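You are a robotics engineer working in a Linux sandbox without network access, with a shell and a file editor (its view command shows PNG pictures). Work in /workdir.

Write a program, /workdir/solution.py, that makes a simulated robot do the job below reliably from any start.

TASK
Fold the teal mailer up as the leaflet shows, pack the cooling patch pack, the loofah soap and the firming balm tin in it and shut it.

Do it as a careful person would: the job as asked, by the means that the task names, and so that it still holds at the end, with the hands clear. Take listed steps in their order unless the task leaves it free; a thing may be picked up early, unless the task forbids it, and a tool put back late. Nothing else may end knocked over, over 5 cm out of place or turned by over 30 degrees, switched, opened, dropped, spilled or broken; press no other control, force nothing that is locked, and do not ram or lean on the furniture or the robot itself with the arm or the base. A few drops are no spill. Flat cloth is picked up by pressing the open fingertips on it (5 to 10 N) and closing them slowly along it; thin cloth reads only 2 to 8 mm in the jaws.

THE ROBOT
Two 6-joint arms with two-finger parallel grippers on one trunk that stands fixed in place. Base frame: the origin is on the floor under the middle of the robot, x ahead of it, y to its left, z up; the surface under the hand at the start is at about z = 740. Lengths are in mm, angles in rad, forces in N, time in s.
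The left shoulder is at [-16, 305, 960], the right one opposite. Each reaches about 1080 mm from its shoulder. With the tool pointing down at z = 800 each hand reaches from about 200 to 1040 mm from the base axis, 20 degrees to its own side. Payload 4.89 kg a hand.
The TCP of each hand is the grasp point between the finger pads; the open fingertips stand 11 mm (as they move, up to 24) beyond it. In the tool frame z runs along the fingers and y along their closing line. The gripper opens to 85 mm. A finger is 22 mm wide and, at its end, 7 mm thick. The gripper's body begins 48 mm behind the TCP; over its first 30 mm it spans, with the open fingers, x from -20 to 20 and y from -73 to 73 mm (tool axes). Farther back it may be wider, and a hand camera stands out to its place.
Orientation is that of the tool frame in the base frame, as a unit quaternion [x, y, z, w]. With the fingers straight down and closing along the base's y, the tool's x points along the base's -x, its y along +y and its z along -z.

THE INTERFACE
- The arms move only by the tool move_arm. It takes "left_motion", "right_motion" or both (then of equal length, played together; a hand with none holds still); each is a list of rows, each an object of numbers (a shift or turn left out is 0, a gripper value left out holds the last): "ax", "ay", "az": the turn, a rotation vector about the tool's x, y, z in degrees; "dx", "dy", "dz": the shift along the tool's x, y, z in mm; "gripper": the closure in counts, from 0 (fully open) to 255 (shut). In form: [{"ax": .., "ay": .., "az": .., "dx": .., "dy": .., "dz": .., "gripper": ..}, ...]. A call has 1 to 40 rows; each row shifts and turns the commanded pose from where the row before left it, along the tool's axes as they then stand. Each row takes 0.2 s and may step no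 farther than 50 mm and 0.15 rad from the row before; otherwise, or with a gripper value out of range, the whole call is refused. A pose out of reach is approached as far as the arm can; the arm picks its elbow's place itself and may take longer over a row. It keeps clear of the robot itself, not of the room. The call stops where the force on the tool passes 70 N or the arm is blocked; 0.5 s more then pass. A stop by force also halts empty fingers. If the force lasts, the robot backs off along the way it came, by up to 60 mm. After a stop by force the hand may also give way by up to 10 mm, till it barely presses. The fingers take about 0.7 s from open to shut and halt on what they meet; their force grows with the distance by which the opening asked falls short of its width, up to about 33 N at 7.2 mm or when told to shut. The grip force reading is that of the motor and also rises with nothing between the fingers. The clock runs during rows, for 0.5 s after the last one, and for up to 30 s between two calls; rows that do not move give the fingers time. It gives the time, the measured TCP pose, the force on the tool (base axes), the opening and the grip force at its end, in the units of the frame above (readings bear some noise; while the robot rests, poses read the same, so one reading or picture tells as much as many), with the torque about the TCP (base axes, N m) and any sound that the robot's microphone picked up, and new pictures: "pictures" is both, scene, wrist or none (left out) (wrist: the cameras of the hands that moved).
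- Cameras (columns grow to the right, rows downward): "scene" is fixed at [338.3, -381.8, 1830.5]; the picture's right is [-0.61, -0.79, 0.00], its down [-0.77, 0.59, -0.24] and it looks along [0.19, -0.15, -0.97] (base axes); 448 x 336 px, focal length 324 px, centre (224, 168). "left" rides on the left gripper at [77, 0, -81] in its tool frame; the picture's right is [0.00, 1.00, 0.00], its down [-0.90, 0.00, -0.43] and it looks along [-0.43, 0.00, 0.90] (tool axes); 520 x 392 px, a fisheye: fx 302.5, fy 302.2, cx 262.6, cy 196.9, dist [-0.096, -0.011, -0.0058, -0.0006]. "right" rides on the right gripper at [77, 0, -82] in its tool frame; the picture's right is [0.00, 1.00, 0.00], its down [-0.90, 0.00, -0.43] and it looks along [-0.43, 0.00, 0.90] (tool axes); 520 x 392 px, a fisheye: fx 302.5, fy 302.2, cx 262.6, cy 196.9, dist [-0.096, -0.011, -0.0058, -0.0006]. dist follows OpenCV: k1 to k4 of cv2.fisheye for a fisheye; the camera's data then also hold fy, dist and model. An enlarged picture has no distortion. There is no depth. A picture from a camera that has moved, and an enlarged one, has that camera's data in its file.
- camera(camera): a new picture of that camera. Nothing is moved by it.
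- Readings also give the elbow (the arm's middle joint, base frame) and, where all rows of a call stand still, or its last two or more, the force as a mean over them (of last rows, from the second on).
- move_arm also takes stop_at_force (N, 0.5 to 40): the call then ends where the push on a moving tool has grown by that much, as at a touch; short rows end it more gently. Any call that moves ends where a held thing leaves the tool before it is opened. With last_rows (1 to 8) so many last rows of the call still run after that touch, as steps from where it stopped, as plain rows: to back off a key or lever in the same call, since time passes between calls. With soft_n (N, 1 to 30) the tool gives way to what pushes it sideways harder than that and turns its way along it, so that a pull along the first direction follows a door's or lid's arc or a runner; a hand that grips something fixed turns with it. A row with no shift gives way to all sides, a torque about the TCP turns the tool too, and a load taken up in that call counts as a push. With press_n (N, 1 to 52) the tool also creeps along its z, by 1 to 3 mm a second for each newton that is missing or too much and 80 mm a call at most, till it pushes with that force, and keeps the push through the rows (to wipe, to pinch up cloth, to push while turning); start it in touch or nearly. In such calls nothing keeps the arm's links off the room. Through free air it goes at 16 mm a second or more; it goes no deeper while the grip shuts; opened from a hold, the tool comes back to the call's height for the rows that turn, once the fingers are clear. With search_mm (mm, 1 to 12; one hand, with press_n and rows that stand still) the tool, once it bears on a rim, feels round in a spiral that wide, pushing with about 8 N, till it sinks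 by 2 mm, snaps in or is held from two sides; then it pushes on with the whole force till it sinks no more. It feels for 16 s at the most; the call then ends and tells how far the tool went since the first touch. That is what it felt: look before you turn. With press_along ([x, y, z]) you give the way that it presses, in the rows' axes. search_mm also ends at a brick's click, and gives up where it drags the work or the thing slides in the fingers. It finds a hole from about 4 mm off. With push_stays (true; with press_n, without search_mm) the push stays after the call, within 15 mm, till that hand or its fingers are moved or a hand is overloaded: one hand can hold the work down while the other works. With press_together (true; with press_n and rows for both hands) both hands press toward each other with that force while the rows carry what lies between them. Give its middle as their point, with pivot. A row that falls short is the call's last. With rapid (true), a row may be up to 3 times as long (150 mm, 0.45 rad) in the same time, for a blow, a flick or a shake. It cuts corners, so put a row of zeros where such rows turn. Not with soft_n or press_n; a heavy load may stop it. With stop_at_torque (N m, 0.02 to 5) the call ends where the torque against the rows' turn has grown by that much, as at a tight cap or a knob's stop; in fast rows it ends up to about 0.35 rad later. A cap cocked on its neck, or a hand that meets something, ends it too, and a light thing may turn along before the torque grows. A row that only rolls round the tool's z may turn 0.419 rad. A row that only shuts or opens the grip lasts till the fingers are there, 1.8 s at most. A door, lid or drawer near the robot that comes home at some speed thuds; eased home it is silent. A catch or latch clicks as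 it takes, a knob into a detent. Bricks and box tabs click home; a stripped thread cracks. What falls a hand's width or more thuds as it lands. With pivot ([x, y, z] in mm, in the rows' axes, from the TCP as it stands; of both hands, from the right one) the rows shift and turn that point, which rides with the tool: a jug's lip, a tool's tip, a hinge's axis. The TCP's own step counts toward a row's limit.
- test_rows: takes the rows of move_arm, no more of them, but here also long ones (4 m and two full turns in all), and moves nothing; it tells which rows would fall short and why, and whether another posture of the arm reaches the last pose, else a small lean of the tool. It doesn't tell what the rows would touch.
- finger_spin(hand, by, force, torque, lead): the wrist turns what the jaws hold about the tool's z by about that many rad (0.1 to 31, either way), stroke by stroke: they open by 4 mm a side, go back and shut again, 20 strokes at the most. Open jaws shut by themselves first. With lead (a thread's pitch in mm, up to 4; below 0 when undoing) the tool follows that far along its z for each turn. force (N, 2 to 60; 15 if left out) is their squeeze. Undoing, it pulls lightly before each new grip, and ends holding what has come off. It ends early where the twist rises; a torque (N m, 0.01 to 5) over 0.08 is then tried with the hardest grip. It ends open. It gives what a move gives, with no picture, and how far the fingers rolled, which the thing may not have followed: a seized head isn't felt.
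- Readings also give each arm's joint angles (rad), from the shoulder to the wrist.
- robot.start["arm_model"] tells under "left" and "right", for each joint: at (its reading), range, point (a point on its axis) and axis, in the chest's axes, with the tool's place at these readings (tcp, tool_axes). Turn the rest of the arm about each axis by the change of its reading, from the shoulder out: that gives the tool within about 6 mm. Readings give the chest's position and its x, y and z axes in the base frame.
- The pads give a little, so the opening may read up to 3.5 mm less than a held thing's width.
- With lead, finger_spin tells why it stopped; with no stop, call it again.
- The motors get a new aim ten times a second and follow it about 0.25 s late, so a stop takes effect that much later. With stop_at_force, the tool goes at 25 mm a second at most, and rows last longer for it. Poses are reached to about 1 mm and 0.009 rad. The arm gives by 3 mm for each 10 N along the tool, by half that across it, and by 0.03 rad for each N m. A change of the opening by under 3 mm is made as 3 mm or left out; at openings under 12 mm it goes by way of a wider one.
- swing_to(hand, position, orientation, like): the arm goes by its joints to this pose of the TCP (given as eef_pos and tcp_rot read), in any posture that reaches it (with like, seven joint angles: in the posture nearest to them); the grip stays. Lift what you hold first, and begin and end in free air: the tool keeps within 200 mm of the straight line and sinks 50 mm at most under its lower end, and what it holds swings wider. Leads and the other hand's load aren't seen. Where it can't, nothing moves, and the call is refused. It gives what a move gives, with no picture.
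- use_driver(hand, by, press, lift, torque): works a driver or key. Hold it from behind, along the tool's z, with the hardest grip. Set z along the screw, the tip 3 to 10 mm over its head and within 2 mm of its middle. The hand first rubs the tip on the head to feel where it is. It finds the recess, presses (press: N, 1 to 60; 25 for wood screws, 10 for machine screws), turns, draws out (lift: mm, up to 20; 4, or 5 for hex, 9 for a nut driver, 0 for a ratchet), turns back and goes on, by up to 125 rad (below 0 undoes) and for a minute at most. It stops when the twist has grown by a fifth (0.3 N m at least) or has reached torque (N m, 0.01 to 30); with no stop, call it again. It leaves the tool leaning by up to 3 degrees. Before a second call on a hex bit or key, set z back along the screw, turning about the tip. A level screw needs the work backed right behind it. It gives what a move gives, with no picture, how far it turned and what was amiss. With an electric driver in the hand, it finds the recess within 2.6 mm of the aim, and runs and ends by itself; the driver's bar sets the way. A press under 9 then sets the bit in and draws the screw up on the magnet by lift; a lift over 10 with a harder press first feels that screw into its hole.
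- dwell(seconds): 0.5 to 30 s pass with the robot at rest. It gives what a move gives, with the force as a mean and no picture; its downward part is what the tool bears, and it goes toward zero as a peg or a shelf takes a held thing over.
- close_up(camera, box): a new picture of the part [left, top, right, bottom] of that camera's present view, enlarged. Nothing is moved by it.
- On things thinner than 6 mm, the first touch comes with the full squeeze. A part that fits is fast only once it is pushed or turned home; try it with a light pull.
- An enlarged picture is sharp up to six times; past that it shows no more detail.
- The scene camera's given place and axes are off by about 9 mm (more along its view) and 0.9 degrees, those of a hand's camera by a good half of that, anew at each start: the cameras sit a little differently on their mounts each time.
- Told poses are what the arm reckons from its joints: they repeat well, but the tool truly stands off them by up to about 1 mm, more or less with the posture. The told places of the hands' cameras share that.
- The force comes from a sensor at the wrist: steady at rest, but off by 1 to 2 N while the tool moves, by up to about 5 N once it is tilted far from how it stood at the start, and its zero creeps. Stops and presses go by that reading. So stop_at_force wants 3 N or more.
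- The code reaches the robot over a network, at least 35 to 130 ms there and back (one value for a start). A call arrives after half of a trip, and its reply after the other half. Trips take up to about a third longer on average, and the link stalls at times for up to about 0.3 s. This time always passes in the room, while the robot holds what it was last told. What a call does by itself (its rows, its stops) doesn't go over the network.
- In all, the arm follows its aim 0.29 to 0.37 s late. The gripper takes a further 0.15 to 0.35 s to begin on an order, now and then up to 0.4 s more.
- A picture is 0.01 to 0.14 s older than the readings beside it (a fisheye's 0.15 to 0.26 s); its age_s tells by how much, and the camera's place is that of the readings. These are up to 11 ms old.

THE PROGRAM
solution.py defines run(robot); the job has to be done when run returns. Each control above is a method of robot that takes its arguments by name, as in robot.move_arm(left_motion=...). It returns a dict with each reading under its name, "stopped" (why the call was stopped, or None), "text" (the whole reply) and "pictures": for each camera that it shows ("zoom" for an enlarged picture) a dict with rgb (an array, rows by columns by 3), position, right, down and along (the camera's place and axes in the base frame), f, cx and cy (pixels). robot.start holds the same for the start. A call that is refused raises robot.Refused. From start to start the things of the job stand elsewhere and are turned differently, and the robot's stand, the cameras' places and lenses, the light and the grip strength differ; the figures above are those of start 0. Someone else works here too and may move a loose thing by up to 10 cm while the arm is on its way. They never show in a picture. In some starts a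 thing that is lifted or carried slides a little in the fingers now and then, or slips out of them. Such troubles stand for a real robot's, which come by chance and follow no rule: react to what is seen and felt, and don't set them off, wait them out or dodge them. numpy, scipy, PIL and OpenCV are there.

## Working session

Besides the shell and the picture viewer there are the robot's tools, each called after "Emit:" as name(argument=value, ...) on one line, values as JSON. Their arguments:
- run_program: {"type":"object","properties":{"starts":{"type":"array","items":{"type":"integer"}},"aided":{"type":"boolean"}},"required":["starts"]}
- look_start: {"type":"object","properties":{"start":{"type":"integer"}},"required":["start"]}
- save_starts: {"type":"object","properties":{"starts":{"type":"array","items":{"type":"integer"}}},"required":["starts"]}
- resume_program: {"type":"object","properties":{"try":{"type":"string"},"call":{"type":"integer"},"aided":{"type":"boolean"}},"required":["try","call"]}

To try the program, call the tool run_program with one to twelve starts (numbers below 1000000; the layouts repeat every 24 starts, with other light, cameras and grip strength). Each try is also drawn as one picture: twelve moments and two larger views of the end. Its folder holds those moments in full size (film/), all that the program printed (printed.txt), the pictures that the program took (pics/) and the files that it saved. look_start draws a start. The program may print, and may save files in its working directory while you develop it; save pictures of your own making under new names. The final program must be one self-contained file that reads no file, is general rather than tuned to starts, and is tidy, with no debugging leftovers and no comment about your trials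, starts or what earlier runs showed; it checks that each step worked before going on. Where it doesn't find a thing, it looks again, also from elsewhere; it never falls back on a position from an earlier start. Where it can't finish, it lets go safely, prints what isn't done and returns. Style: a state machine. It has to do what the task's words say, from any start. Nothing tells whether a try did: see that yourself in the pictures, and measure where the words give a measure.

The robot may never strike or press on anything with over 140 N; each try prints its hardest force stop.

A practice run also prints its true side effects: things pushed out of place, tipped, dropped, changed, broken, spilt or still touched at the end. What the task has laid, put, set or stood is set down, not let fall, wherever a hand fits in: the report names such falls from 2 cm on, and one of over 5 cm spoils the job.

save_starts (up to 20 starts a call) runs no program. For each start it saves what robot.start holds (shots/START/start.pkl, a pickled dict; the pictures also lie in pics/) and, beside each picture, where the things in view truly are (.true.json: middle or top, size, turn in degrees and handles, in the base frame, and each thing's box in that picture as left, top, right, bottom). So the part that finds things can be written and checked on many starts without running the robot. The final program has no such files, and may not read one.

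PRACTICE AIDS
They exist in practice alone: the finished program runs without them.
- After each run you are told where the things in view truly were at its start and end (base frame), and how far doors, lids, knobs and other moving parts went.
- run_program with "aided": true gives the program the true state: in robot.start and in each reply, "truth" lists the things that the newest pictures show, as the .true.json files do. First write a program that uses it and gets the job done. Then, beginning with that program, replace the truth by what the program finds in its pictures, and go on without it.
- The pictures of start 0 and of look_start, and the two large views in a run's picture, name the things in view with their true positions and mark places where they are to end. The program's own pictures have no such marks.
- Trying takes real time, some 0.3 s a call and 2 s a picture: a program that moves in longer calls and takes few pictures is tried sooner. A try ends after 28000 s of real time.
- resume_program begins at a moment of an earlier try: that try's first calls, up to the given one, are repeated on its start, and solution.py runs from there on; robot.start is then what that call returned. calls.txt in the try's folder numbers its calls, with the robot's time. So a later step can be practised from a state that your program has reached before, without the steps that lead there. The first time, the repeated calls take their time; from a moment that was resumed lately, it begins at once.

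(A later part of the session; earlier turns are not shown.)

View /workdir/runs/064_start125/film.png

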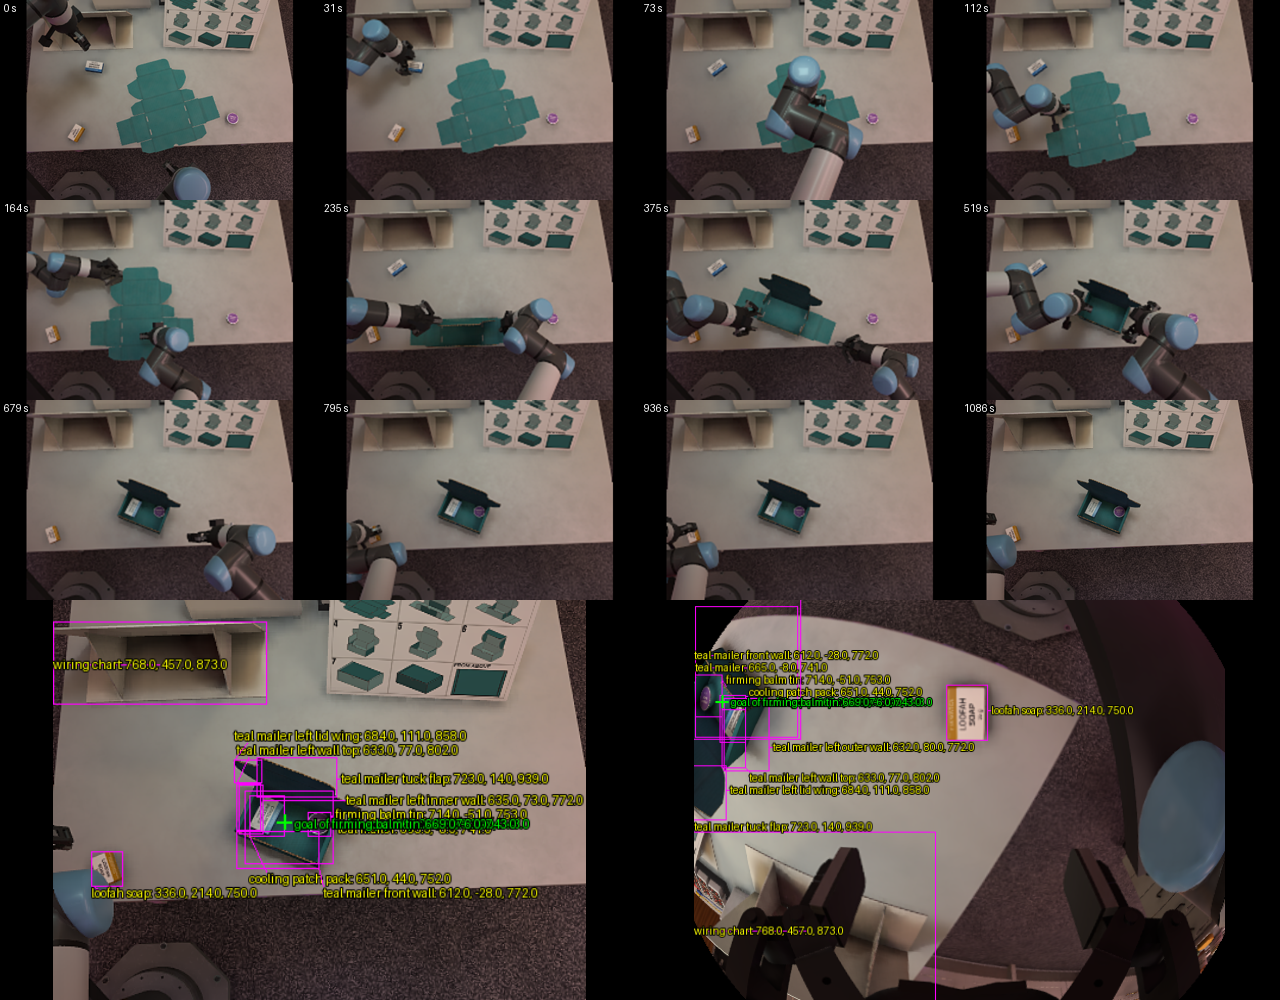

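View /workdir/runs/064_start128/film.png

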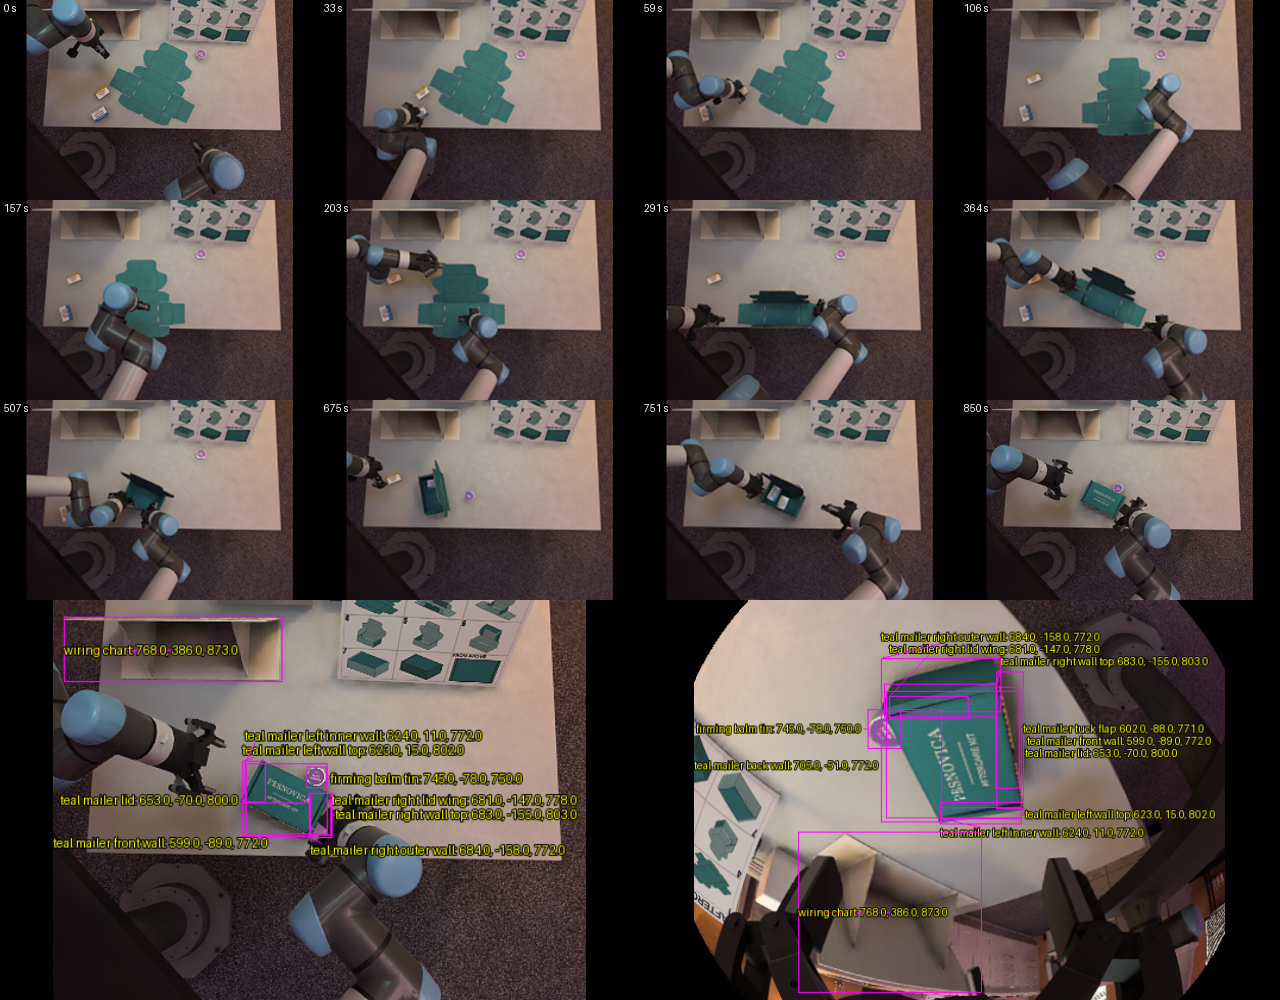

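```bash
cd /workdir && cat src/f_job.py
```

```text
# ---------------------------------------------------------------- the job
class State(Enum):
    """The steps in their order: what each is for, and how often it may be entered."""
    SURVEY = "find the mailer, the table and the goods", 4
    CLEAR = "clear the way for the blank", 9
    SLIDE = "slide the blank to the table's edge", 26
    LIFT_BACK = "lift the back wall", 7
    FRONT_WALL = "fold the front wall up", 4
    BACK_WALL = "fold the back wall up", 4
    DRAG = "move the mailer clear of the table's edge", 5
    EARS = "fold the four ears in", 7
    SIDES = "roll both sides over till they lock", 7
    PACK = "pack the goods", 22
    WINGS = "fold the lid's wings in", 8
    FLAP = "bend the flap", 4
    LID = "shut the lid", 5
    DONE = "", 1


CLEARANCE = 320.0              # from the blank's middle to what must stay out of the way


class Job:
    """Each state first looks, goes on to the next if its work is seen to be done, and else does a piece of it."""

    def __init__(self, robot):
        self.robot, self.arms = robot, Arms(robot)
        self.left, self.right = self.arms.both
        self.mounts = {name: np.zeros(6) for name in ("scene", "left", "right")}
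        self.goods = goods()
        self.box = self.at_edge = self.at_work = None
        self.unsure = []           # creases that were worked on since the last look
        self.inspected = None      # the count of moves at that look
        self.locked = set()        # sides whose tabs have clicked home
        self.fast = {}             # the angles of the creases that these hold
        self.load = None           # the hand that holds a good, and that good
        self.home = False          # whether the lid was felt to go all the way down

    def run(self, state=State.SURVEY):
        entries = Counter()
        while state is not State.DONE and entries[state] < state.value[1]:
            entries[state] += 1
            try:
                state = getattr(self, state.name.lower())()
            except (Setback, self.robot.Refused) as why:
                print(f"Setback while trying to {state.value[0]}: {why}")
                self.back_off()
        self.back_off()
        undone = [later.value[0] for later in list(State)[list(State).index(state):-1]]
        print("Not done: " + "; ".join(undone) if undone else "The mailer is folded, packed and shut.")

    def back_off(self):
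        """Sets down what is held, lets go and raises both hands."""
        for hand in self.arms.both:
            hand.sync()
            for step in (self.unload, self.withdraw):
                try:
                    step(hand)
                except (Setback, self.robot.Refused):
                    hand.sync()

    def unload(self, hand):
        if self.load and self.load[0] is hand:
            good, self.load = self.load[1], None
            good.place = Frame((*hand.tip[:2], TABLE_Z), good.place.yaw)
            if self.holds(hand):
                hand.touch((TABLE_Z - hand.tip[2]) * UP)

    def withdraw(self, hand):
        if hand.tip[2] < TABLE_Z + 240:
            hand.set_grip(min(OPEN, hand.read("grip_width") + 20))
            hand.move([drawn_back((hand.tip, hand.rot), 70)], step=20)
            hand.shift((TABLE_Z + 260 - hand.tip[2]) * UP)

    # -------- looking
    def view(self, name):
        return View(name, self.arms.note(self.robot.camera(camera=name))["pictures"][name], self.mounts[name])

    def look(self, paths):
        """The views of these hands' cameras, once they have come to rest at the ends of their paths."""
        self.arms.move({hand: path + path[-1:] * 2 for hand, path in paths.items()})
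        return [self.view(hand.name) for hand in paths]

    def make_way(self, hand):
        """Sends the other hand out of this one's way."""
        other = self.arms.on(-hand.side)
        if np.linalg.norm(other.tip - at_rest(other)[0]) > 20:
            other.move([at_rest(other)])

    def sight(self, hand, target, distance, swung=0.0):
        pose = easy_sighting(hand, target, distance, swung)
        return self.look({hand: [pose]}) if pose else []

    def accept(self, box, least):
        """Takes a fit over if at least so many points of its edges, and most of them, agree with the pictures."""
        if box.agreeing < least or box.agreement < 0.55:
            return False
        self.box, self.unsure = box, []
        return True

    def see_blank(self, views, mounts=False):
        rough = views and (find_blank(views) or find_blank(views + [self.view("scene")]))
        if not (rough and self.accept(rough.fitted(views, {}, mounts=mounts), 80)):
            self.box = rough or find_blank([self.view("scene")]) or self.box
            raise Setback("the blank isn't where it was")

    def calibrate(self, hand):
        """Finds how the hand's camera truly sits, from views of the flat blank from three sides."""
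        self.make_way(hand)
        views = [view for swung in (-50, 50, 0) for view in self.sight(hand, self.box.point(0, 55, 0), 330, swung)]
        self.see_blank(views, mounts=True)
        self.mounts[hand.name] = views[0].mount
        return views

    def recognise(self, views, least):
        """Follows the mailer's place and creases into these views; tells whether it is seen well."""
        doubts = {name: 12.0 if name in self.unsure else 4.0 if self.box.angles[name] > 15 else 1.5
                  for name in CREASES if name not in self.fast}
        box = self.box.fitted(views, doubts)
        if box.agreement < 0.8 or box.agreeing < 1.5 * least:
            box = max(box, self.box.searched(views).fitted(views, doubts), key=lambda fit: fit.agreeing)
        for name in self.unsure:
            other = box.scanned(views, name)
            if abs(other.angles[name] - box.angles[name]) > 8:
                box = other.fitted(views, doubts)
        return self.accept(box, least)

    def inspect(self):
        """The mailer as both hands see it from their perches, or failing that from beside them."""
        for swung in (0, -15, 15):
            if self.inspected == self.arms.moves:
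                break
            views = self.look({hand: [perch(self.box, hand, swung)] for hand in self.arms.both})
            if self.recognise(views, 130):
                self.inspected = self.arms.moves
            else:
                self.box = self.box.searched(views + [self.view("scene")])
        if self.inspected != self.arms.moves:
            raise Setback("the mailer doesn't look as it should")
        return self.box

    def astray(self, by):
        """Whether the mailer stands farther than this from where it is worked on."""
        return (np.linalg.norm(self.at_work.origin - self.box.origin) > by
                or abs(wrap(self.at_work.yaw - self.box.yaw)) > by / 3.6)

    def expect(self, angles):
        self.box, self.unsure = self.box.bent(angles), self.unsure + list(angles)

    def spot(self, good, views):
        """Takes a good's place from the view that is nearest to it."""
        seen = [(np.linalg.norm(view.position - place.origin), place) for view in views
                if (place := good.spotted(view, self.arms.table))]
        if seen:
            good.place = min(seen, key=lambda sighted: sighted[0])[1]
        return bool(seen)

    def search_for(self, good):
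        """Looks along the table till the good is seen."""
        for x in (950, 250, 600, 1100, 100):
            target = self.arms.table.point(x, 220, 0)
            hand = min(self.arms.both, key=lambda hand: np.linalg.norm(hand.axis - target))
            self.make_way(hand)
            hand.move([at_rest(hand)])
            if self.spot(good, self.sight(hand, target, 430)):
                return
        raise Setback(f"the {good.name} isn't seen")

    # -------- handling the goods
    @staticmethod
    def holds(hand):
        return hand.read("grip_width") > hand.width + 1.0

    def fetch(self, hand, good):
        """Picks a good up from the table. Returns the tool's lean and the fingertips' height over the good's foot."""
        for _ in range(4):
            frame, lean, _ = grasp_of(good, hand)
            view, = self.look({hand: [(*drawn_back(frame.pose((0, 0, 10), tool(0, -lean)), 90), OPEN)]})
            was = good.place
            if not self.spot(good, [view]):
                self.search_for(good)
                raise Setback(f"the {good.name} wasn't where it had been seen")
            if np.linalg.norm(good.place.origin - was.origin) < 12 and abs(wrap(good.place.yaw - was.yaw, 180)) < 12:
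                break
        else:
            raise Setback(f"the {good.name} isn't seen clearly")
        frame, lean, _ = grasp_of(good, hand)
        height = 4 + TIP_HALF[0] * sin(lean)
        grasp = frame.pose((0, 0, height), tool(0, -lean))
        hand.move([drawn_back(grasp, 60), (grasp[0] + 20 * UP, None)], good.width + 28, step=25)
        if hand.touch(-20 * UP, force=6, step=4):
            raise Setback(f"the fingers met something on their way round the {good.name}")
        hand.set_grip(good.width - 3.5)
        self.load = hand, good
        if abs(hand.read("grip_width") - good.width) > 3:
            raise Setback(f"the {good.name} doesn't sit square in the jaws")
        hand.shift(32 * UP, step=16, carrying=True)
        return lean, height

    def set_down(self, hand, good, pose, opening, highest):
        """Lowers the held good from just above this pose till it stands, and lets go; not if it stands too high."""
        hand.touch((pose[0][2] - 5 - hand.tip[2]) * UP, step=3)
        if not self.holds(hand):
            raise Setback(f"the {good.name} slipped from the jaws")
        if hand.tip[2] > pose[0][2] + highest:
            return False
        self.load = None
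        hand.set_grip(good.width + opening)
        hand.shift(75 * UP, step=20)
        return True

    def clearance(self, point):
        """How far a point is from where the blank has to go and from where it is worked on."""
        start, end = self.box.point(0, 55, 0), self.at_edge.point(0, 55, 0)
        way = [start + t * (end - start) for t in span(0.3, 1, 0.1)]
        return np.linalg.norm(np.array(way + [self.at_work.origin]) - point, axis=1).min()

    def parking(self, good):
        """The hand that is to move a good out of the way, and the frame in which it sets it down."""
        def merit(choice):
            hand, point = choice
            reach = abs(flat(point - hand.axis))
            others = min(np.linalg.norm(other.place.origin - point) for other in self.goods if other is not good)
            margins = [self.clearance(point) - CLEARANCE, others - 110, reach - 375, 820 - reach, eases[hand],
                       gap_to_blank(np.array(flat(self.box.local(point)))) - 70]
            return min(*margins, 40) - np.linalg.norm(point - good.place.origin) / 40

        eases = {hand: grasp_of(good, hand)[2] + 20 for hand in self.arms.both}
        hand, point = max(((hand, self.arms.table.point(x, depth, 0)) for hand in self.arms.both
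                           for x in range(60, 1141, 30) for depth in range(70, 371, 30)), key=merit)
        return hand, Frame(point, np.angle(flat(point - hand.axis), deg=True) - 90)

    def park(self, good):
        hand, spot = self.parking(good)
        self.make_way(hand)
        lean, height = self.fetch(hand, good)
        pose = spot.pose((0, 0, height), tool(0, -lean))
        hand.move([(pose[0] + up * UP, pose[1]) for up in (32, 22)], step=30, carrying=True)
        if not self.set_down(hand, good, pose, 25, 12):
            raise Setback(f"something lies where the {good.name} was to go")
        good.place, good.parked = Frame(spot.origin, spot.yaw + 90), True

    # -------- the states: getting ready
    def survey(self):
        views = [self.view(name) for name in self.mounts]
        self.box = find_blank(views)
        self.arms.table = self.box and find_table(views, self.box.point(0, 55, 0))
        if not self.arms.table:
            self.arms.move({hand: [at_rest(hand)] for hand in self.arms.both})
            raise Setback("the blank or the table isn't seen")
        views = views[1:] + self.calibrate(self.right)
        near = edge_station(self.arms).point(100, -12, 0)
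        views += self.look({self.right: [sighting(near, self.arms.table.yaw, 20, 330)]})
        self.arms.table = fit_table(self.arms.table, views[-1:], near)
        if not self.arms.table:
            raise Setback("the table's edge isn't seen")
        self.at_edge = edge_station(self.arms)
        self.at_work = work_station(self.arms, self.at_edge)
        for good in self.goods:
            if not self.spot(good, views):
                self.search_for(good)
        return State.CLEAR

    def clear(self):
        for good in self.goods:
            if self.clearance(good.place.origin) < CLEARANCE and not good.parked:
                self.park(good)
                return State.CLEAR
        return State.SLIDE

    def slider(self):
        return Slider(self.arms, [good.place.origin for good in self.goods], self.at_edge)

    def slide(self):
        self.make_way(self.right)
        self.see_blank(self.sight(self.right, self.box.point(0, 55, 0), 350))
        slider = self.slider()
        miss = slider.miss(flat(self.box.origin), heading(self.box.yaw))
        push = slider.plan(self.box, 4) if miss > 7 else None
        if push is None and miss < 14:
            if not self.mounts["left"].any():
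                self.calibrate(self.left)
            return State.LIFT_BACK
        if push is None:
            self.park(min(self.goods, key=lambda good: np.linalg.norm(good.place.origin - self.box.origin)))
            return State.SLIDE
        landing, way, yaws = slider.finger_path(self.box, *push)
        hand = min(self.arms.both, key=lambda hand: (not slider.in_reach(hand, way).all(), abs(way[0] - flat(hand.axis))))
        home = flat(hand.axis) - way[len(way) // 2]
        lean = home / abs(home) * np.clip((np.abs(way - flat(hand.axis)).max() - 820) / 5, 0, 22)
        spins = yaws + 90 + 180 * np.round((np.angle(-home, deg=True) - yaws.mean() - 90) / 180)
        rots = [attitude((lean.real, lean.imag), spin) for spin in spins]
        self.make_way(hand)
        hand.move([(solid(landing, 80), rots[0]), (solid(landing, 12), None)], SHUT)
        hand.touch(-18 * UP)
        height = hand.tip[2] - TABLE_Z + 0.3
        if hand.move([(solid(place, height), rot) for place, rot in zip(way, rots)], step=12, stop_at_force=12):
            raise Setback("the fingertip caught on something")
        back = way[-1] + 5 * (way[-2] - way[-1]) / abs(way[-2] - way[-1])
        hand.move([(solid(back, height), None), (solid(back, 110), None)])
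        hand.sync()
        self.box = Mailer(solid(way[-1] - heading(yaws[-1]) * slider.strokes[push[0]][0], 0), yaws[-1])
        return State.SLIDE

    # -------- the states: folding
    def lift_back(self):
< truncated lines 310-356 >
...ox.pose((-220, 120, 200), tool(-35))], SHUT)
        right.pin(on_side(box, 1, 165), 35)
        left.move([drawn_back(behind_lid(box, now - 15), 70)])
        left.move([behind_lid(box, a) for a in span(now - 22, 105, 7)], step=25)
        left.move([behind_wall(box, 105, 200), behind_wall(box, 105)], step=15)
        left.move([behind_wall(box, a) for a in span(105, 130, 8)] + [behind_wall(box, 149, 40.5)], step=7)
        self.arms.wait(8)
        outside = shifted(behind_wall(box, 68), box, (0, 55, 0))
        left.move([behind_wall(box, a) for a in span(140, 76, 12)] + [outside], step=20)
        left.move([shifted(outside, box, (-200, 0, 110)), beside(box, -1)])
        right.unpin()
        return State.BACK_WALL

    def drag(self):
        box, goal, hand = self.inspect(), self.at_work, self.right
        if not self.astray(18):
            return State.EARS
        turned, wall = wrap(goal.yaw - box.yaw), box.angles["front wall"]
        self.left.move([beside(box, -1)])
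        grip = on_front_wall(box, 1, wall, 0, 0)
        hand.move([drawn_back(grip, 80)], 45)
        hand.move([grip], step=25)
        hand.set_grip(SHUT)
        if hand.read("grip_width") < 1.2:
            raise Setback("the front wall isn't in the jaws")
        way = [Frame(box.origin + t * (goal.origin - box.origin), box.yaw + t * turned) for t in span(0, 1, 0.25)]
        self.arms.move({hand: [on_front_wall(frame, 1, wall, 0, 0, lift=1) for frame in way]}, step=15, angle=4)
        self.box = Mailer(goal.origin, goal.yaw, box.angles)
        hand.set_grip(35)
        hand.move([drawn_back((hand.tip, hand.rot), 80)])
        return State.DRAG

    def ears(self):
        box = self.inspect()
        if self.astray(50):
            return State.DRAG
        for name, side in SIDES.items():
            ends = {f"{name} {end} ear": y for end, y in (("front", -1), ("back", 1))
                    if box.angles[f"{name} {end} ear"] < 55}
            if ends:
                break
        else:
            return State.SIDES
        worker, holder = self.arms.on(side), self.arms.on(-side)
        worker.move([beside(box, side)], SHUT)
        holder.pin(on_side(box, -side), 25)
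        for ear, end in ends.items():
            self.expect({ear: 78})
            first = on_ear(box, side, end, 0, 16)
            worker.move([drawn_back(first, 90), first])
            worker.move([on_ear(box, side, end, a) for a in span(-10, 142, 10)], step=10)
            self.arms.wait(4)
            worker.move([on_ear(box, side, end, a) for a in span(142, 60, 16)]
                        + [drawn_back(on_ear(box, side, end, 60), 110)], step=25)
        holder.unpin()
        return State.EARS

    def sides(self):
        box = self.inspect()
        if self.astray(50):
            return State.DRAG
        self.locked = {name for name in self.locked if box.angles[f"{name} outer wall"] > 70}
        name = next((name for name in ("right", "left") if name not in self.locked), None)
        if name is None:
            if not self.fast:
                self.seat_sides(box)
            return State.PACK
        if box.angles[f"{name} outer wall"] > 25:
            raise Setback(f"the {name} side is left half rolled")
        side = SIDES[name]
        worker, holder = self.arms.on(side), self.arms.on(-side)
        self.expect({f"{name} outer wall": 90, f"{name} wall top": 90, f"{name} inner wall": 90})
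        self.box = self.box.bent({"front wall": 88, "back wall": 88, f"{name} front ear": 90, f"{name} back ear": 90})
        self.roll_over(box, side, worker, holder)
        if not self.locked:
            self.square_back(box, holder)
        if self.lock(box, side, worker, holder):
            self.locked.add(name)
            self.unsure = [f"{name} outer wall"]
        worker.set_grip(30)
        worker.move([drawn_back((worker.tip, worker.rot), 110)])
        return State.SIDES

    def roll_over(self, box, side, worker, holder):
        """One hand lifts the mailer by its front wall; the other gets under a side, raises it and bends it in."""
        wall, under = box.angles["front wall"], under_side(box, side, 8)
        outside, grip = shifted(under, box, (45 * side, 0, 0)), on_front_wall(box, -side, wall)
        self.arms.move({holder: [drawn_back(grip, 90)], worker: [beside(box, side), shifted(outside, box, 70 * UP), outside]},
                       {holder: 45, worker: SHUT})
        holder.move([grip], step=25)
        holder.set_grip(SHUT)
        if holder.read("grip_width") < 1.2:
            raise Setback("the front wall isn't in the jaws")
        holder.move([on_front_wall(box, -side, wall, lean=32, lift=25)], step=10, carrying=True)
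        worker.move([under], step=15)
        holder.move([on_front_wall(box, -side, 88, lift=lift) for lift in (10, -4)], step=12, carrying=True)
        worker.move([under_side(box, side, a) for a in span(8, 100, 7)]
                    + [over_side(box, side, a) for a in span(15, 55, 10)], step=15)
        worker.move([astride_side(box, side, *at) for at in ((56, 84, 0), (50, 82, 66))], step=4)
        worker.move([astride_side(box, side, *at) for at in ((46, 56, 66), (46, 42, 56), (48, 33, 48), (66, 28, 30))],
                    step=5)
        holder.set_grip(35)
        holder.move([drawn_back((holder.tip, holder.rot), 100)])

    def square_back(self, box, hand):
        """Pushes the flap forward: a back wall that leans out holds its ear up into the side's top."""
        behind = HALF_DEPTH + 205 / np.tan(np.radians(box.angles["back wall"] - 5)) + 26
        hand.move([shifted(at_flap(box, hand.side, 0, 265), box, (120 * hand.side, 0, 0)),
                   at_flap(box, hand.side, behind, 265), at_flap(box, hand.side, behind, 205)], SHUT)
        hand.move([at_flap(box, hand.side, 43, 205)], step=8)
        hand.move([at_flap(box, hand.side, y, z) for y, z in ((100, 215), (100, 265), (10, 265))])

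    def lock(self, box, side, worker, holder):
        """Pinches the side's walls together and presses on its top till both tabs click into their slots.

        The tabs scrape over the floor on their way, and ride on a little each time that the pinch is eased."""
        def pinch():
            worker.set_grip(SHUT, rows=8)
            width = worker.read("grip_width")
            worker.set_grip(12.5, rows=7)
            if width < 6:
                raise Setback("the side's walls aren't in the jaws")
            return width

        self.arms.clicks = 0
        for z in (15, 12, 19):
            worker.move([astride_side(box, side, *at) for at in ((64, z + 7, 32), (72, z, 24), (84, z, 12.5))], step=3)
            if any(pinch() < 16 for _ in range(3)):
                break
        holder.move([shifted(pressing_top(box, side, 150), box, (-45 * side, -12, 0)), pressing_top(box, side, 85)], SHUT)
        for z in (54, 51, 48, 45, 45, 42):
            holder.move([pressing_top(box, side, 72), pressing_top(box, side, z)], step=3)
            pinch()
            holder.move([pressing_top(box, side, 80)], step=8)
            if self.arms.clicks >= 2:
                break
            pinch()
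        holder.move([shifted(pressing_top(box, side, 115), box, (-25 * side, -12, 0)),
                     box.pose((-100 * side, -25, 170), tool(-30 * side))])
        return self.arms.clicks >= 2

    def seat_sides(self, box):
        """Presses the tabs of both locked sides all the way into their slots."""
        self.fast = {crease: 89.5 for crease in CREASES if "wall" in crease or "ear" in crease}
        self.box = box.bent(self.fast)
        for hand in self.arms.both:
            hand.pin(seating_top(box, hand.side), 25)
            hand.unpin()
            hand.move([beside(box, hand.side)])

    # -------- the states: packing
    def look_inside(self, hand):
        """Finds the box and what lies in it, from above."""
        self.make_way(hand)
        view, = self.look({hand: [over_box(self.box)]})
        if not self.recognise([view], 35):
            hand.move([at_rest(hand)])
            self.inspect()
            raise Setback("the box wasn't where it had been seen")
        for good in self.goods:
            place = good.fitted(view, self.box.origin, TABLE_Z + CARD, reach=70)
            if place and self.within(place.origin):
                good.place, good.inside = place, True
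            elif good.inside:
                good.pushes = 0        # set down in the box, it lies askew or under another

    def within(self, point):
        return (np.abs(self.box.local(point)[:2]) < (SIDE_X, HALF_DEPTH)).all()

    def pack(self):
        hand = min(self.arms.both, key=lambda hand: np.linalg.norm(hand.tip - self.box.origin) - hand.side * 20)
        self.look_inside(hand)
        for good in self.goods:
            if not good.inside:
                self.put_in(good, hand)
                return State.PACK
            if good.end and good.pushes and self.box.local(good.place.origin)[0] / good.end < 0.96:
                self.nudge(good, hand)
                return State.PACK
        return State.WINGS

    def berth(self, good):
        """The last good goes into the middle of the gap between the others, with room for a finger by the pack."""
        if good.end:
            return good.berth
        tin, pack = (self.box.local(other.place.origin)[0] for other in self.goods[:2])
        return np.clip((pack + tin) / 2 + 6, -18, 18), good.berth[1]

    def put_in(self, good, looker):
        if self.within(good.place.origin):
            self.search_for(good)
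        box, (x, y) = self.box, self.berth(good)
        here = box.local(good.place.origin)
        side = 1 if here[0] > 0 else -1
        hand = max(self.arms.both, key=lambda hand: min(grasp_of(good, hand)[2], 10) + (hand.side == side))
        looker.move([beside(box, side if hand is looker else looker.side)])
        if grasp_of(good, hand)[1] > good.leans[1]:
            return self.park(good)
        self.make_way(hand)
        lean, height = self.fetch(hand, good)
        rot, floor = tool(0, -lean), height + CARD
        round_lid = [(side * max(abs(here[0]), 230), here[1], height + 32)] if here[1] > -40 else []
        way = round_lid + [(175 * side, -30, floor + 75), (x, y / 3, floor + 75)]
        hand.move([box.pose(point, rot) for point in way], step=30, carrying=True)
        good.place = Frame(box.point(x, y, 0), box.yaw + 90)
        hand.move([box.pose((x, y / 3, floor + 45), rot), box.pose((x, y, floor + 27), rot)], step=12, carrying=True)
        good.inside = self.set_down(hand, good, box.pose((x, y, floor), rot), 4, 22)
        if not good.inside:
            hand.move([box.pose((x, y / 3, floor + 75), rot), box.pose((175 * side, -30, floor + 75), rot),
                       box.pose((230 * side, 0, floor + 32), rot)], step=20, carrying=True)
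            raise Setback(f"the {good.name} met something in the box")

    def nudge(self, good, hand):
        """Pushes a good along the floor of the box to its end."""
        good.pushes -= 1
        x, y, _ = self.box.local(good.place.origin)
        way, rot = np.sign(good.end), tool(0, -good.leans[0])
        behind = way * (good.width / 2 + TIP_HALF[1])
        start = x - behind - 6 * way
        hand.move([self.box.pose((start, y / 3, 85), rot)], SHUT)
        hand.move([self.box.pose((start, y, 30), rot)], step=20)
        if not hand.touch(-18 * UP, step=4):
            hand.move([self.box.pose((good.end - behind + back * way, y, 12), rot) for back in (1, -3)], step=6)
        hand.move([self.box.pose((self.box.local(hand.tip)[0], y / 3, 90), rot)])

    # -------- the states: shutting
    def wings(self):
        box = self.inspect()
        if self.astray(50):
            return State.DRAG
        name = next((name for name in ("right", "left") if box.angles[f"{name} wing"] < 83), None)
        if name is None:
            return State.FLAP
        side, now = SIDES[name], box.angles[f"{name} wing"]
        worker, holder = self.arms.on(side), self.arms.on(-side)
        self.expect({f"{name} wing": 89})
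        first, last = on_wing(box, side, 0, 18), 165 if now < 60 else 173
        worker.move([beside(box, side)], SHUT)
        holder.pin(on_wall_top(box, -side), 30)
        worker.move([drawn_back(first, 70), first])
        worker.move([on_wing(box, side, a) for a in span(-10, last, 10)], step=10)
        self.arms.wait(4)
        worker.move([on_wing(box, side, a) for a in span(last, 70, 16)] + [drawn_back(on_wing(box, side, 70), 110)],
                    step=25)
        holder.unpin()
        return State.WINGS

    def flap(self):
        """Bent only so far that it still presses on the front wall: that is what holds the lid shut."""
        box, left = self.inspect(), self.left
        if box.angles["flap"] > 25:
            return State.LID
        self.expect({"flap": 44})
        self.right.pin(on_wall_top(box, 1), 30)
        left.move([box.pose((-130, 10, 260), tool(-10, 0, -90)), on_flap(box, 0, 0, 85)], 45)
        left.move([on_flap(box, 0, 0, 14)], step=25)
        left.set_grip(SHUT)
        left.move([on_flap(box, -18 * t, 90 * t, 14) for t in span(0, 1, 0.07)], step=15)
        self.arms.wait(3)
        left.move([on_flap(box, -18 * t, 45 + 45 * t, 14) for t in span(1, 0, 0.2)], step=15)
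        left.set_grip(30)
        left.move([on_flap(box, 0, 45, 85)])
        self.right.unpin()
        return State.FLAP

    def lid(self):
        """The open jaws hold the flap bent while they bring it down behind the front wall; one finger ends it."""
        box, left = self.inspect(), self.left
        now = box.angles["lid"] + box.angles["back wall"] - 90
        if now > 86 and self.home:
            return State.DONE
        if now < 40 and min(box.angles["left wing"], box.angles["right wing"]) < 81:
            return State.WINGS
        self.expect({"lid": 90, "flap": 90})
        self.right.pin(on_wall_top(box, 1), 30)
        if now < 60:
            above = astride_flap(box, now, 25, now / 3, 38, 25)
            left.move([(above[0] + 45 * UP, *above[1:]), above])
            left.move([astride_flap(box, now, a, now / 3, 38, np.interp(a, (25, 90, 105), (25, 8, 0)))
                       for a in span(25, 105, 8)], step=8)
            left.move([tucking_flap(box, a) for a in span(now, 56, 4)], step=6)
            if left.move([tucking_flap(box, a) for a in span(56, 70, 3)], step=4, stop_at_force=20):
                raise Setback("the flap doesn't go in")
        else:
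            left.move([drawn_back(on_lid(box, 73, 15, 62), 70)], 62)
        way = [on_lid(box, 73, 15, 62), on_lid(box, 79, 5, 68), on_lid(box, 90, 0, 68), on_lid(box, 91, 0, 68, 2)]
        left.move(way, step=6, stop_at_force=20)
        self.arms.wait(3)
        self.home = left.measured()[0][2] < way[-2][0][2] + 4
        left.set_grip(OPEN)
        left.unpin()
        self.right.unpin()
        return State.LID


def run(robot):
    Job(robot).run()
```

```bash
cd /workdir && ls runs/064_start125 runs/064_start128 && cat runs/064_start125/printed.txt && cut -c1-170 runs/064_start125/calls.txt | sed -n 270,345p
```

```text
runs/064_start125:
calls.txt
film
film.png
pics
printed.txt
solution.py

runs/064_start128:
calls.txt
film
film.png
pics
printed.txt
solution.py
Not done: pack the goods; fold the lid's wings in; bend the flap; shut the lid
270 638.5 s move_arm
271 641.2 s move_arm
272 643.4 s move_arm
273 645.0 s move_arm
274 648.4 s move_arm
275 648.6 s camera
276 651.8 s move_arm
277 657.0 s move_arm
278 657.1 s camera
279 658.8 s move_arm
280 660.6 s move_arm
281 663.2 s move_arm
282 664.4 s move_arm
283 665.6 s move_arm
284 668.2 s move_arm
285 670.8 s move_arm
286 672.3 s move_arm
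287 675.5 s move_arm
288 675.7 s camera
289 678.9 s move_arm
290 683.1 s move_arm
291 683.2 s camera
292 684.9 s move_arm
293 686.7 s move_arm
294 689.3 s move_arm
295 690.5 s move_arm
296 691.6 s move_arm
297 694.2 s move_arm
298 696.6 s move_arm
299 698.2 s move_arm
300 701.4 s move_arm
301 701.5 s camera
302 703.9 s move_arm
303 708.2 s move_arm
304 708.5 s camera
305 710.2 s move_arm
306 711.9 s move_arm
307 714.1 s move_arm
308 715.3 s move_arm
309 716.5 s move_arm
310 719.1 s move_arm
311 721.5 s move_arm
312 723.1 s move_arm
313 726.3 s move_arm
314 726.4 s camera
315 728.7 s move_arm
316 733.0 s move_arm
317 733.1 s camera
318 734.8 s move_arm
319 736.6 s move_arm
320 739.3 s move_arm
321 740.5 s move_arm
322 741.8 s move_arm
323 744.3 s move_arm
324 746.5 s move_arm
325 748.1 s move_arm
326 751.4 s move_arm
327 751.5 s camera
328 753.9 s move_arm
329 758.2 s move_arm
330 758.4 s camera
331 760.1 s move_arm
332 761.9 s move_arm
333 764.5 s move_arm
334 765.7 s move_arm
335 766.9 s move_arm
336 769.5 s move_arm
337 771.6 s move_arm
338 773.2 s move_arm
339 776.6 s move_arm
340 776.8 s camera
341 779.3 s move_arm
342 783.7 s move_arm
343 783.8 s camera
344 785.5 s move_arm
345 787.3 s move_arm
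```

```bash
cd /workdir && cut -c1-200 runs/064_start128/calls.txt | sed -n 222,300p; ls runs/064_start128/pics | tail -40
```

```text
222 562.4 s move_arm
223 564.5 s move_arm
224 567.7 s move_arm
225 570.0 s move_arm
226 570.2 s camera
227 573.3 s move_arm
228 577.1 s move_arm
229 577.3 s camera
230 578.8 s move_arm
231 580.6 s move_arm
232 582.7 s move_arm
233 583.9 s move_arm
234 588.9 s move_arm
235 590.8 s move_arm
236 593.8 s move_arm
237 595.7 s move_arm
238 597.3 s move_arm
239 599.4 s move_arm
240 599.5 s camera
241 603.3 s move_arm
242 607.4 s move_arm
243 607.6 s camera
244 607.7 s camera
245 608.1 s camera
246 610.4 s move_arm
247 610.5 s camera
248 610.6 s camera
249 614.1 s move_arm
250 618.7 s move_arm
251 618.8 s camera
252 621.1 s move_arm
253 624.3 s move_arm
254 624.4 s camera
255 626.2 s move_arm
256 627.9 s move_arm
257 630.1 s move_arm
258 631.3 s move_arm
259 636.2 s move_arm
260 638.0 s move_arm
261 641.0 s move_arm
262 643.2 s move_arm
263 644.8 s move_arm
264 646.4 s move_arm
265 646.5 s camera
266 648.6 s move_arm
267 649.9 s move_arm
268 651.7 s move_arm
269 654.2 s move_arm
270 655.4 s move_arm
271 657.0 s move_arm
272 657.1 s camera
273 659.1 s move_arm
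274 660.5 s move_arm
275 662.3 s move_arm
276 663.6 s move_arm
277 664.8 s move_arm
278 666.3 s move_arm
279 666.5 s camera
280 668.9 s move_arm
281 671.8 s move_arm
282 674.8 s move_arm
283 674.9 s camera
284 676.6 s move_arm
285 678.3 s move_arm
286 680.9 s move_arm
287 682.0 s move_arm
288 685.2 s move_arm
289 686.9 s move_arm
290 690.0 s move_arm
291 692.1 s move_arm
292 693.7 s move_arm
293 695.2 s move_arm
294 695.3 s camera
295 699.5 s move_arm
296 699.6 s camera
297 699.7 s camera
298 702.2 s move_arm
299 704.0 s move_arm
300 705.5 s move_arm
310_right.json
310_right.png
317_right.json
317_right.png
324_right.json
324_right.png
329_left.json
329_left.png
340_left.json
340_left.png
342_left.json
342_left.png
343_right.json
343_right.png
353_left.json
353_left.png
354_right.json
354_right.png
357_right.json
357_right.png
359_left.json
359_left.png
360_right.json
360_right.png
372_left.json
372_left.png
373_right.json
373_right.png
384_left.json
384_left.png
385_right.json
385_right.png
400_left.json
400_left.png
401_right.json
401_right.png
417_left.json
417_left.png
418_right.json
418_right.png
```

```bash
cd /workdir && sed -n '/^def improve/,$p' src/c_vision.py
```

```text
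def improve(misses, values, prior, doubts, scale):
    """The values after robust Gauss-Newton steps for those that have a doubt."""
    free, values, miss = np.flatnonzero(doubts), values.copy(), misses(values)
    slopes = np.array([(misses(values + 0.05 * np.eye(len(values))[k]) - miss) / 0.05 for k in free])
    step = np.zeros(len(free))
    for _ in range(6):
        weights = 1 / (1 + ((miss + step @ slopes) / scale) ** 2) ** 2
        spread = np.linalg.inv((slopes * weights) @ slopes.T + np.diag(doubts[free] ** -2.0))
        step = spread @ ((prior - values)[free] / doubts[free] ** 2 - slopes @ (weights * miss))
    values[free] += step
    return values


class Mailer(Frame):
    """The mailer's place and the angles of its creases."""

    def __init__(self, origin, yaw, angles=None):
        super().__init__((origin[0], origin[1], TABLE_Z), wrap(yaw))
        self.angles = {**dict.fromkeys(CREASES, 0.0), **(angles or {})}
        self.angles["lid"] = min(self.angles["lid"], 92.0)     # there it lies on the walls

    def bent(self, angles):
        return Mailer(self.origin, self.yaw, {**self.angles, **angles})

    def panels(self):
        return {name: (self.rot @ rot, self.point(shift)) for name, (rot, shift) in folded(self.angles).items()}

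    def covers(self, view):
        return view.fill(at_height(FACES[name], z) @ rot.T + shift
                         for name, (rot, shift) in self.panels().items() for z in (0, CARD))

    def explains(self, views):
        """Pixels of teal that it covers in the views, less those of the table that it covers."""
        return sum(int(view.teal[covered].sum()) - int(view.pale[covered].sum())
                   for view in views for covered in [self.covers(view)])

    def scanned(self, views, crease):
        """The mailer with this crease at whatever angle suits the views best, the present one if they don't tell."""
        now = self.angles[crease]
        angle = max([now, *range(0, 121, 8)], key=lambda a: self.bent({crease: a}).explains(views) - 5 * abs(a - now))
        return self.bent({crease: angle})

    def searched(self, views):
        """The mailer moved to where it suits the views best."""
        best = self
        for step in (48, 48, 24, 24, 12, 12, 6):
            moves = step * np.vstack([np.zeros(3), np.eye(3), -np.eye(3)])
            best = max((Mailer(best.origin + (x, y, 0), best.yaw + turned / 3, best.angles) for x, y, turned in moves),
                       key=lambda moved: moved.explains(views))
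        return best

    def skyline(self, view, reach):
        """Points of its edges that stand against the ground: panels, flat places, normals and the pixels seen."""
        panels, names, points, pixels, normals = self.panels(), [], [], [], []
        for name, (own, outward) in RIMS.items():
            rot, shift = panels[name]
            facing = unit(view.position - at_height(own, HINGE_Z) @ rot.T - shift) @ rot[:, 2]
            if np.abs(facing).mean() < EDGE_ON:
                continue
            own = at_height(own, CARD * (facing > 0))
            here = view.pixels(own @ rot.T + shift)
            along = unit(view.pixels((own + at_height(outward[:, ::-1] * (1, -1), 0)) @ rot.T + shift) - here)
            across = along[:, ::-1] * (1, -1)
            out = view.pixels((own + at_height(outward, 0)) @ rot.T + shift) - here
            names += [name] * len(own)
            points.append(own)
            pixels.append(here)
            normals.append(across * np.sign((across * out).sum(1, keepdims=True)))
        names, points, pixels, normals = np.array(names), np.vstack(points), np.vstack(pixels), np.vstack(normals)
        probes = pixels[:, None] + np.array([4.5, 8.0])[:, None] * normals[:, None]
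        free = view.sample(self.covers(view), probes).max(1) < 0.2

        def teal_ends(lines):
            teal, ground = view.sample(view.teal, lines), view.sample(view.ground, lines + 1.5 * normals[:, None])
            return (teal[:, :-12] > 0.5) & (ground[:, 12:] > 0.5)

        offsets, _ = view.step_down(view.greenness, pixels, normals, reach, teal_ends)
        found = free & np.isfinite(offsets)
        return names[found], points[found], normals[found], (pixels + offsets[:, None] * normals)[found]

    def fitted(self, views, doubts, reaches=(24, 12, 6, 3), mounts=False):
        """The mailer moved and bent, within the doubts of its creases, till its edges lie on those in the views.

        With `mounts` the cameras' mounts are fitted too."""
        names, cameras = list(doubts), sorted({view.name for view in views})
        first = {camera: 3 + len(names) + 6 * k for k, camera in enumerate(cameras)}
        prior = np.concatenate([[*self.origin[:2], self.yaw], [self.angles[name] for name in names],
                                np.zeros(6 * len(cameras))])
        spread = np.concatenate([[30.0, 30.0, 15.0], list(doubts.values()), np.tile(MOUNT_DOUBT * mounts, len(cameras))])
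        values = prior.copy()
        for view in views:
            values[first[view.name]:][:6] = view.mount

        def mailer(v):
            return Mailer(v[:2], v[2], {**self.angles, **dict(zip(names, v[3:]))})

        def misses(v):
            panels, out = mailer(v).panels(), []
            for view, (owners, points, normals, seen) in zip(views, edges):
                places = np.zeros_like(points)
                for name in set(owners):
                    places[owners == name] = points[owners == name] @ panels[name][0].T + panels[name][1]
                out.append(((view.pixels(places, v[first[view.name]:][:6]) - seen) * normals).sum(1))
            return np.concatenate(out)

        for reach in reaches:
            edges = [mailer(values).skyline(view, reach) for view in views]
            values = improve(misses, values, prior, spread, max(reach / 2, 1.5))
            for view in views:
                view.mount = values[first[view.name]:][:6]
        result = mailer(values)
        close = np.abs(misses(values)) < 1.5
        result.agreeing, result.agreement = int(close.sum()), close.sum() / (len(close) + 1)
        return result


def find_blank(views):
    """The flat blank, roughly, wherever it lies on the map; None if it isn't seen."""
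    teal = sum(view.from_above(view.teal, CARD) for view in views)
    pale = sum(view.from_above(view.pale, CARD) for view in views)
    evidence, size = np.clip(2 * teal - pale, -1, 1), 161
    blank = flat_blank(MAP_CELL, size).astype(np.float32)
    ring = cv2.dilate(blank, np.ones((11, 11))) - blank
    padded, best = cv2.copyMakeBorder(evidence, *[size // 2] * 4, cv2.BORDER_CONSTANT), (-np.inf,)
    for yaw in range(-180, 180, 4):
        pattern = cv2.warpAffine(blank - 0.5 * ring, cv2.getRotationMatrix2D((size // 2,) * 2, -yaw, 1), (size, size))
        _, score, _, cell = cv2.minMaxLoc(cv2.matchTemplate(padded, pattern, cv2.TM_CCORR))
        best = max(best, (score, cell, yaw))
    return Mailer(MAP_CORNER + MAP_CELL * np.array(best[1]), best[2]) if best[0] > 0.55 * blank.sum() else None


def find_table(views, on_it):
    """The table's frame, roughly: origin at its near left corner, x along the near edge. `on_it` is a point on it."""
    seen = sum(view.from_above(np.ones(view.teal.shape)) for view in views)
    top = sum(view.from_above(view.pale | view.teal) for view in views)
    level = np.where(seen > 0.5, 2 * (top > 0.4 * seen) - 1, 0).astype(np.float32)
    along, depths, best = np.arange(-900, 500, MAP_CELL), np.arange(-520, 440, MAP_CELL), (-np.inf,)
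    for yaw in range(-130, 0):
        frame = Frame(on_it, yaw)
        grid = frame.origin[:2] + along[:, None] * frame.rot[:2, 0] + depths[:, None, None] * frame.rot[:2, 1]
        strip = View.sample(level, (grid - MAP_CORNER) / MAP_CELL)
        rise = rises(strip[:, np.abs(along) < 500].sum(1)) * (depths < 0)
        best = max(best, (rise.max(), yaw, rise.argmax(), strip), key=lambda found: found[0])
    strength, yaw, row, strip = best
    rise = rises(strip[row + 4:row + 100].sum(0)) * (along < -100)
    corner = along[rise.argmax()] if rise.max() > 250 else along[0]
    return Frame(Frame(on_it, yaw).point(corner, depths[row], 0), yaw) if strength > 600 else None


def rises(values, width=5):
    return np.convolve(values, [1] * width + [0] + [-1] * width, "same")


def fit_table(table, views, near, reaches=(16, 8, 4)):
    """The table's frame set to its near edge as seen within 300 mm of a point; None if the edge isn't seen there."""
    middle = table.local(near)[0]
    points = np.array([(x, 0, 0) for x in np.arange(max(middle - 300, 20), middle + 300, 6.0)])

    def frame(v):
        return Frame(Frame(table.point(middle, v[0], 0), table.yaw + v[1]).point(-middle, 0, 0), table.yaw + v[1])

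    def misses(v):
        return np.concatenate([((view.pixels(frame(v).point(points[found])) - seen[found]) * normals[found]).sum(1)
                               for view, (found, normals, seen) in zip(views, edges)])

    values = np.zeros(2)
    for reach in reaches:
        edges = []
        for view in views:
            pixels = view.pixels(frame(values).point(points))
            normals = unit(view.pixels(frame(values).point(points + (1, 0, 0))) - pixels)[:, ::-1] * (1, -1)
            normals *= np.sign(((view.pixels(frame(values).point(points - (0, 1, 0))) - pixels) * normals).sum(1))[:, None]
            offsets, fall = view.step_down(view.rgb[..., 1], pixels, normals, reach, lambda lines: (
                (view.sample(view.pale, lines[:, :-12]) > 0.5) & (view.sample(view.teal, lines[:, 12:]) < 0.5)))
            edges.append((fall > 0.2 * view.bright, normals, pixels + offsets[:, None] * normals))
        values = improve(misses, values, np.zeros(2), np.array([30.0, 3.0]), reach / 3)
    return frame(values) if (np.abs(misses(values)) < 1.5).sum() >= 20 else None


class Good:
    """One of the things to be packed. A carton's top has a band of its colour along one edge; the tin's is all colour."""

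    def __init__(self, name, colour, size, berth, end, leans):
        self.name, self.colour, self.berth, self.end, self.leans = name, colour, berth, end, leans
        self.length, self.width, self.height = size
        self.place = None          # a Frame under its middle, x along its length
        self.parked, self.inside, self.pushes = False, False, 4
        a, b = self.length / 2, self.width / 2
        self.is_round = a == b
        if self.is_round:          # points of the top's edges, the way it gets brighter there, and coloured points
            ring = np.array([(cos(t), sin(t)) for t in range(0, 360, 8)])
            self.edges, self.brighter, self.tinted = (a - 3.3) * ring, ring, (a - 6.5) * ring
        else:
            along = np.arange(4 - a, a - 3, 6.0)
            white, outward = rim(np.array([(a, b / 2), (-a, b / 2), (-a, -b), (a, -b)]), 4.0)
            self.edges = np.vstack([white, [(x, b) for x in along] * 2])
            self.brighter = np.vstack([-outward, [(0, y) for y in (1, -1) for _ in along]])
            self.tinted = np.array([(x, y * b) for x in along for y in (0.6, 0.9)])

    def spotted(self, view, table):
        """Its place on the free part of the table, at one of the patches of its colour; None if it isn't seen."""
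        mask = cv2.dilate((view.from_above(view.colours[self.colour], self.height) > 0.4).astype(np.uint8), None)
        _, _, stats, middles = cv2.connectedComponentsWithStats(mask)
        for k in np.argsort(-stats[1:, cv2.CC_STAT_AREA]) + 1:
            point = np.append(MAP_CORNER + MAP_CELL * middles[k], TABLE_Z)
            x, depth, _ = table.local(point)
            if 20 < stats[k, cv2.CC_STAT_AREA] < 700 and 0 < x < TABLE_WIDTH and 0 < depth < FREE_DEPTH + 30:
                if place := self.fitted(view, point):
                    return place
        return None

    def fitted(self, view, near, floor=TABLE_Z, reach=55):
        """Its place within `reach` of a point, by the edges and the colour of its top; None if nothing looks like it."""
        half = reach + 48
        y, x = np.indices((2 * half + 1,) * 2) - half
        pixels = view.pixels(np.stack([near[0] + x, near[1] + y, np.full(x.shape, floor + self.height)], -1))
        down, right = np.gradient(cv2.GaussianBlur(np.log(view.sample(view.rgb, pixels) + 20).mean(2), (0, 0), 1.0))
        slopes = [(right * cos(t) + down * sin(t) - np.abs(down * cos(t) - right * sin(t))).clip(0) for t in range(0, 360, 15)]
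        edginess = [slope / (slope + 0.025) for slope in slopes]
        tint = view.sample(view.colours[self.colour], pixels)

        def likeness(yaw, shifted_by):
            """For all places at once; `shifted_by` gives a map's values at an offset from these places."""
            rot = turn(UP, yaw)[:2, :2]
            ways = np.round(np.angle(self.brighter @ rot.T @ (1, 1j), deg=True) / 15).astype(int) % 24
            edges = np.mean([shifted_by(edginess[way], point) for way, point in zip(ways, self.edges @ rot.T)], 0)
            tinted = np.mean([shifted_by(tint, point) for point in self.tinted @ rot.T], 0)
            return edges * np.minimum(0.4 + 3 * tinted, 1.0)

        def best(yaws, shifted_by):
            maps = np.array([likeness(yaw, shifted_by) for yaw in yaws])
            k, row, column = np.unravel_index(maps.argmax(), maps.shape)
            return maps.max(), yaws[k], np.array([column, row]) - maps.shape[1] // 2

        def coarse(image, point):
            column, row = np.round(point + 48).astype(int)
            return image[row:row + 2 * reach + 1, column:column + 2 * reach + 1]

        def fine(image, point):
            return cv2.getRectSubPix(image.astype(np.float32), (5, 5), tuple(half + middle + point))

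        _, yaw, middle = best([0.0] if self.is_round else np.arange(0.0, 360, 4), coarse)
        score, yaw, step = best([0.0] if self.is_round else yaw + np.arange(-3.0, 3.1), fine)
        return Frame((*(near[:2] + middle + step), floor), yaw) if score > 0.38 else None


def goods():
    """In the order of packing. The jaws fit only into the middle of the box: a good is set down at its berth, with
    the hand leaning so that it clears the lid and the front wall, and then pushed along to x = end."""
    return [Good("firming balm tin", "purple", (49, 49, 19), berth=(15, 26), end=56, leans=(18, 46)),
            Good("cooling patch pack", "blue", (75, 46, 18), berth=(-16, 4), end=-53, leans=(10, 34)),
            Good("loofah soap", "yellow", (66, 44, 20), berth=(8, -13), end=None, leans=(6, 22))]
```

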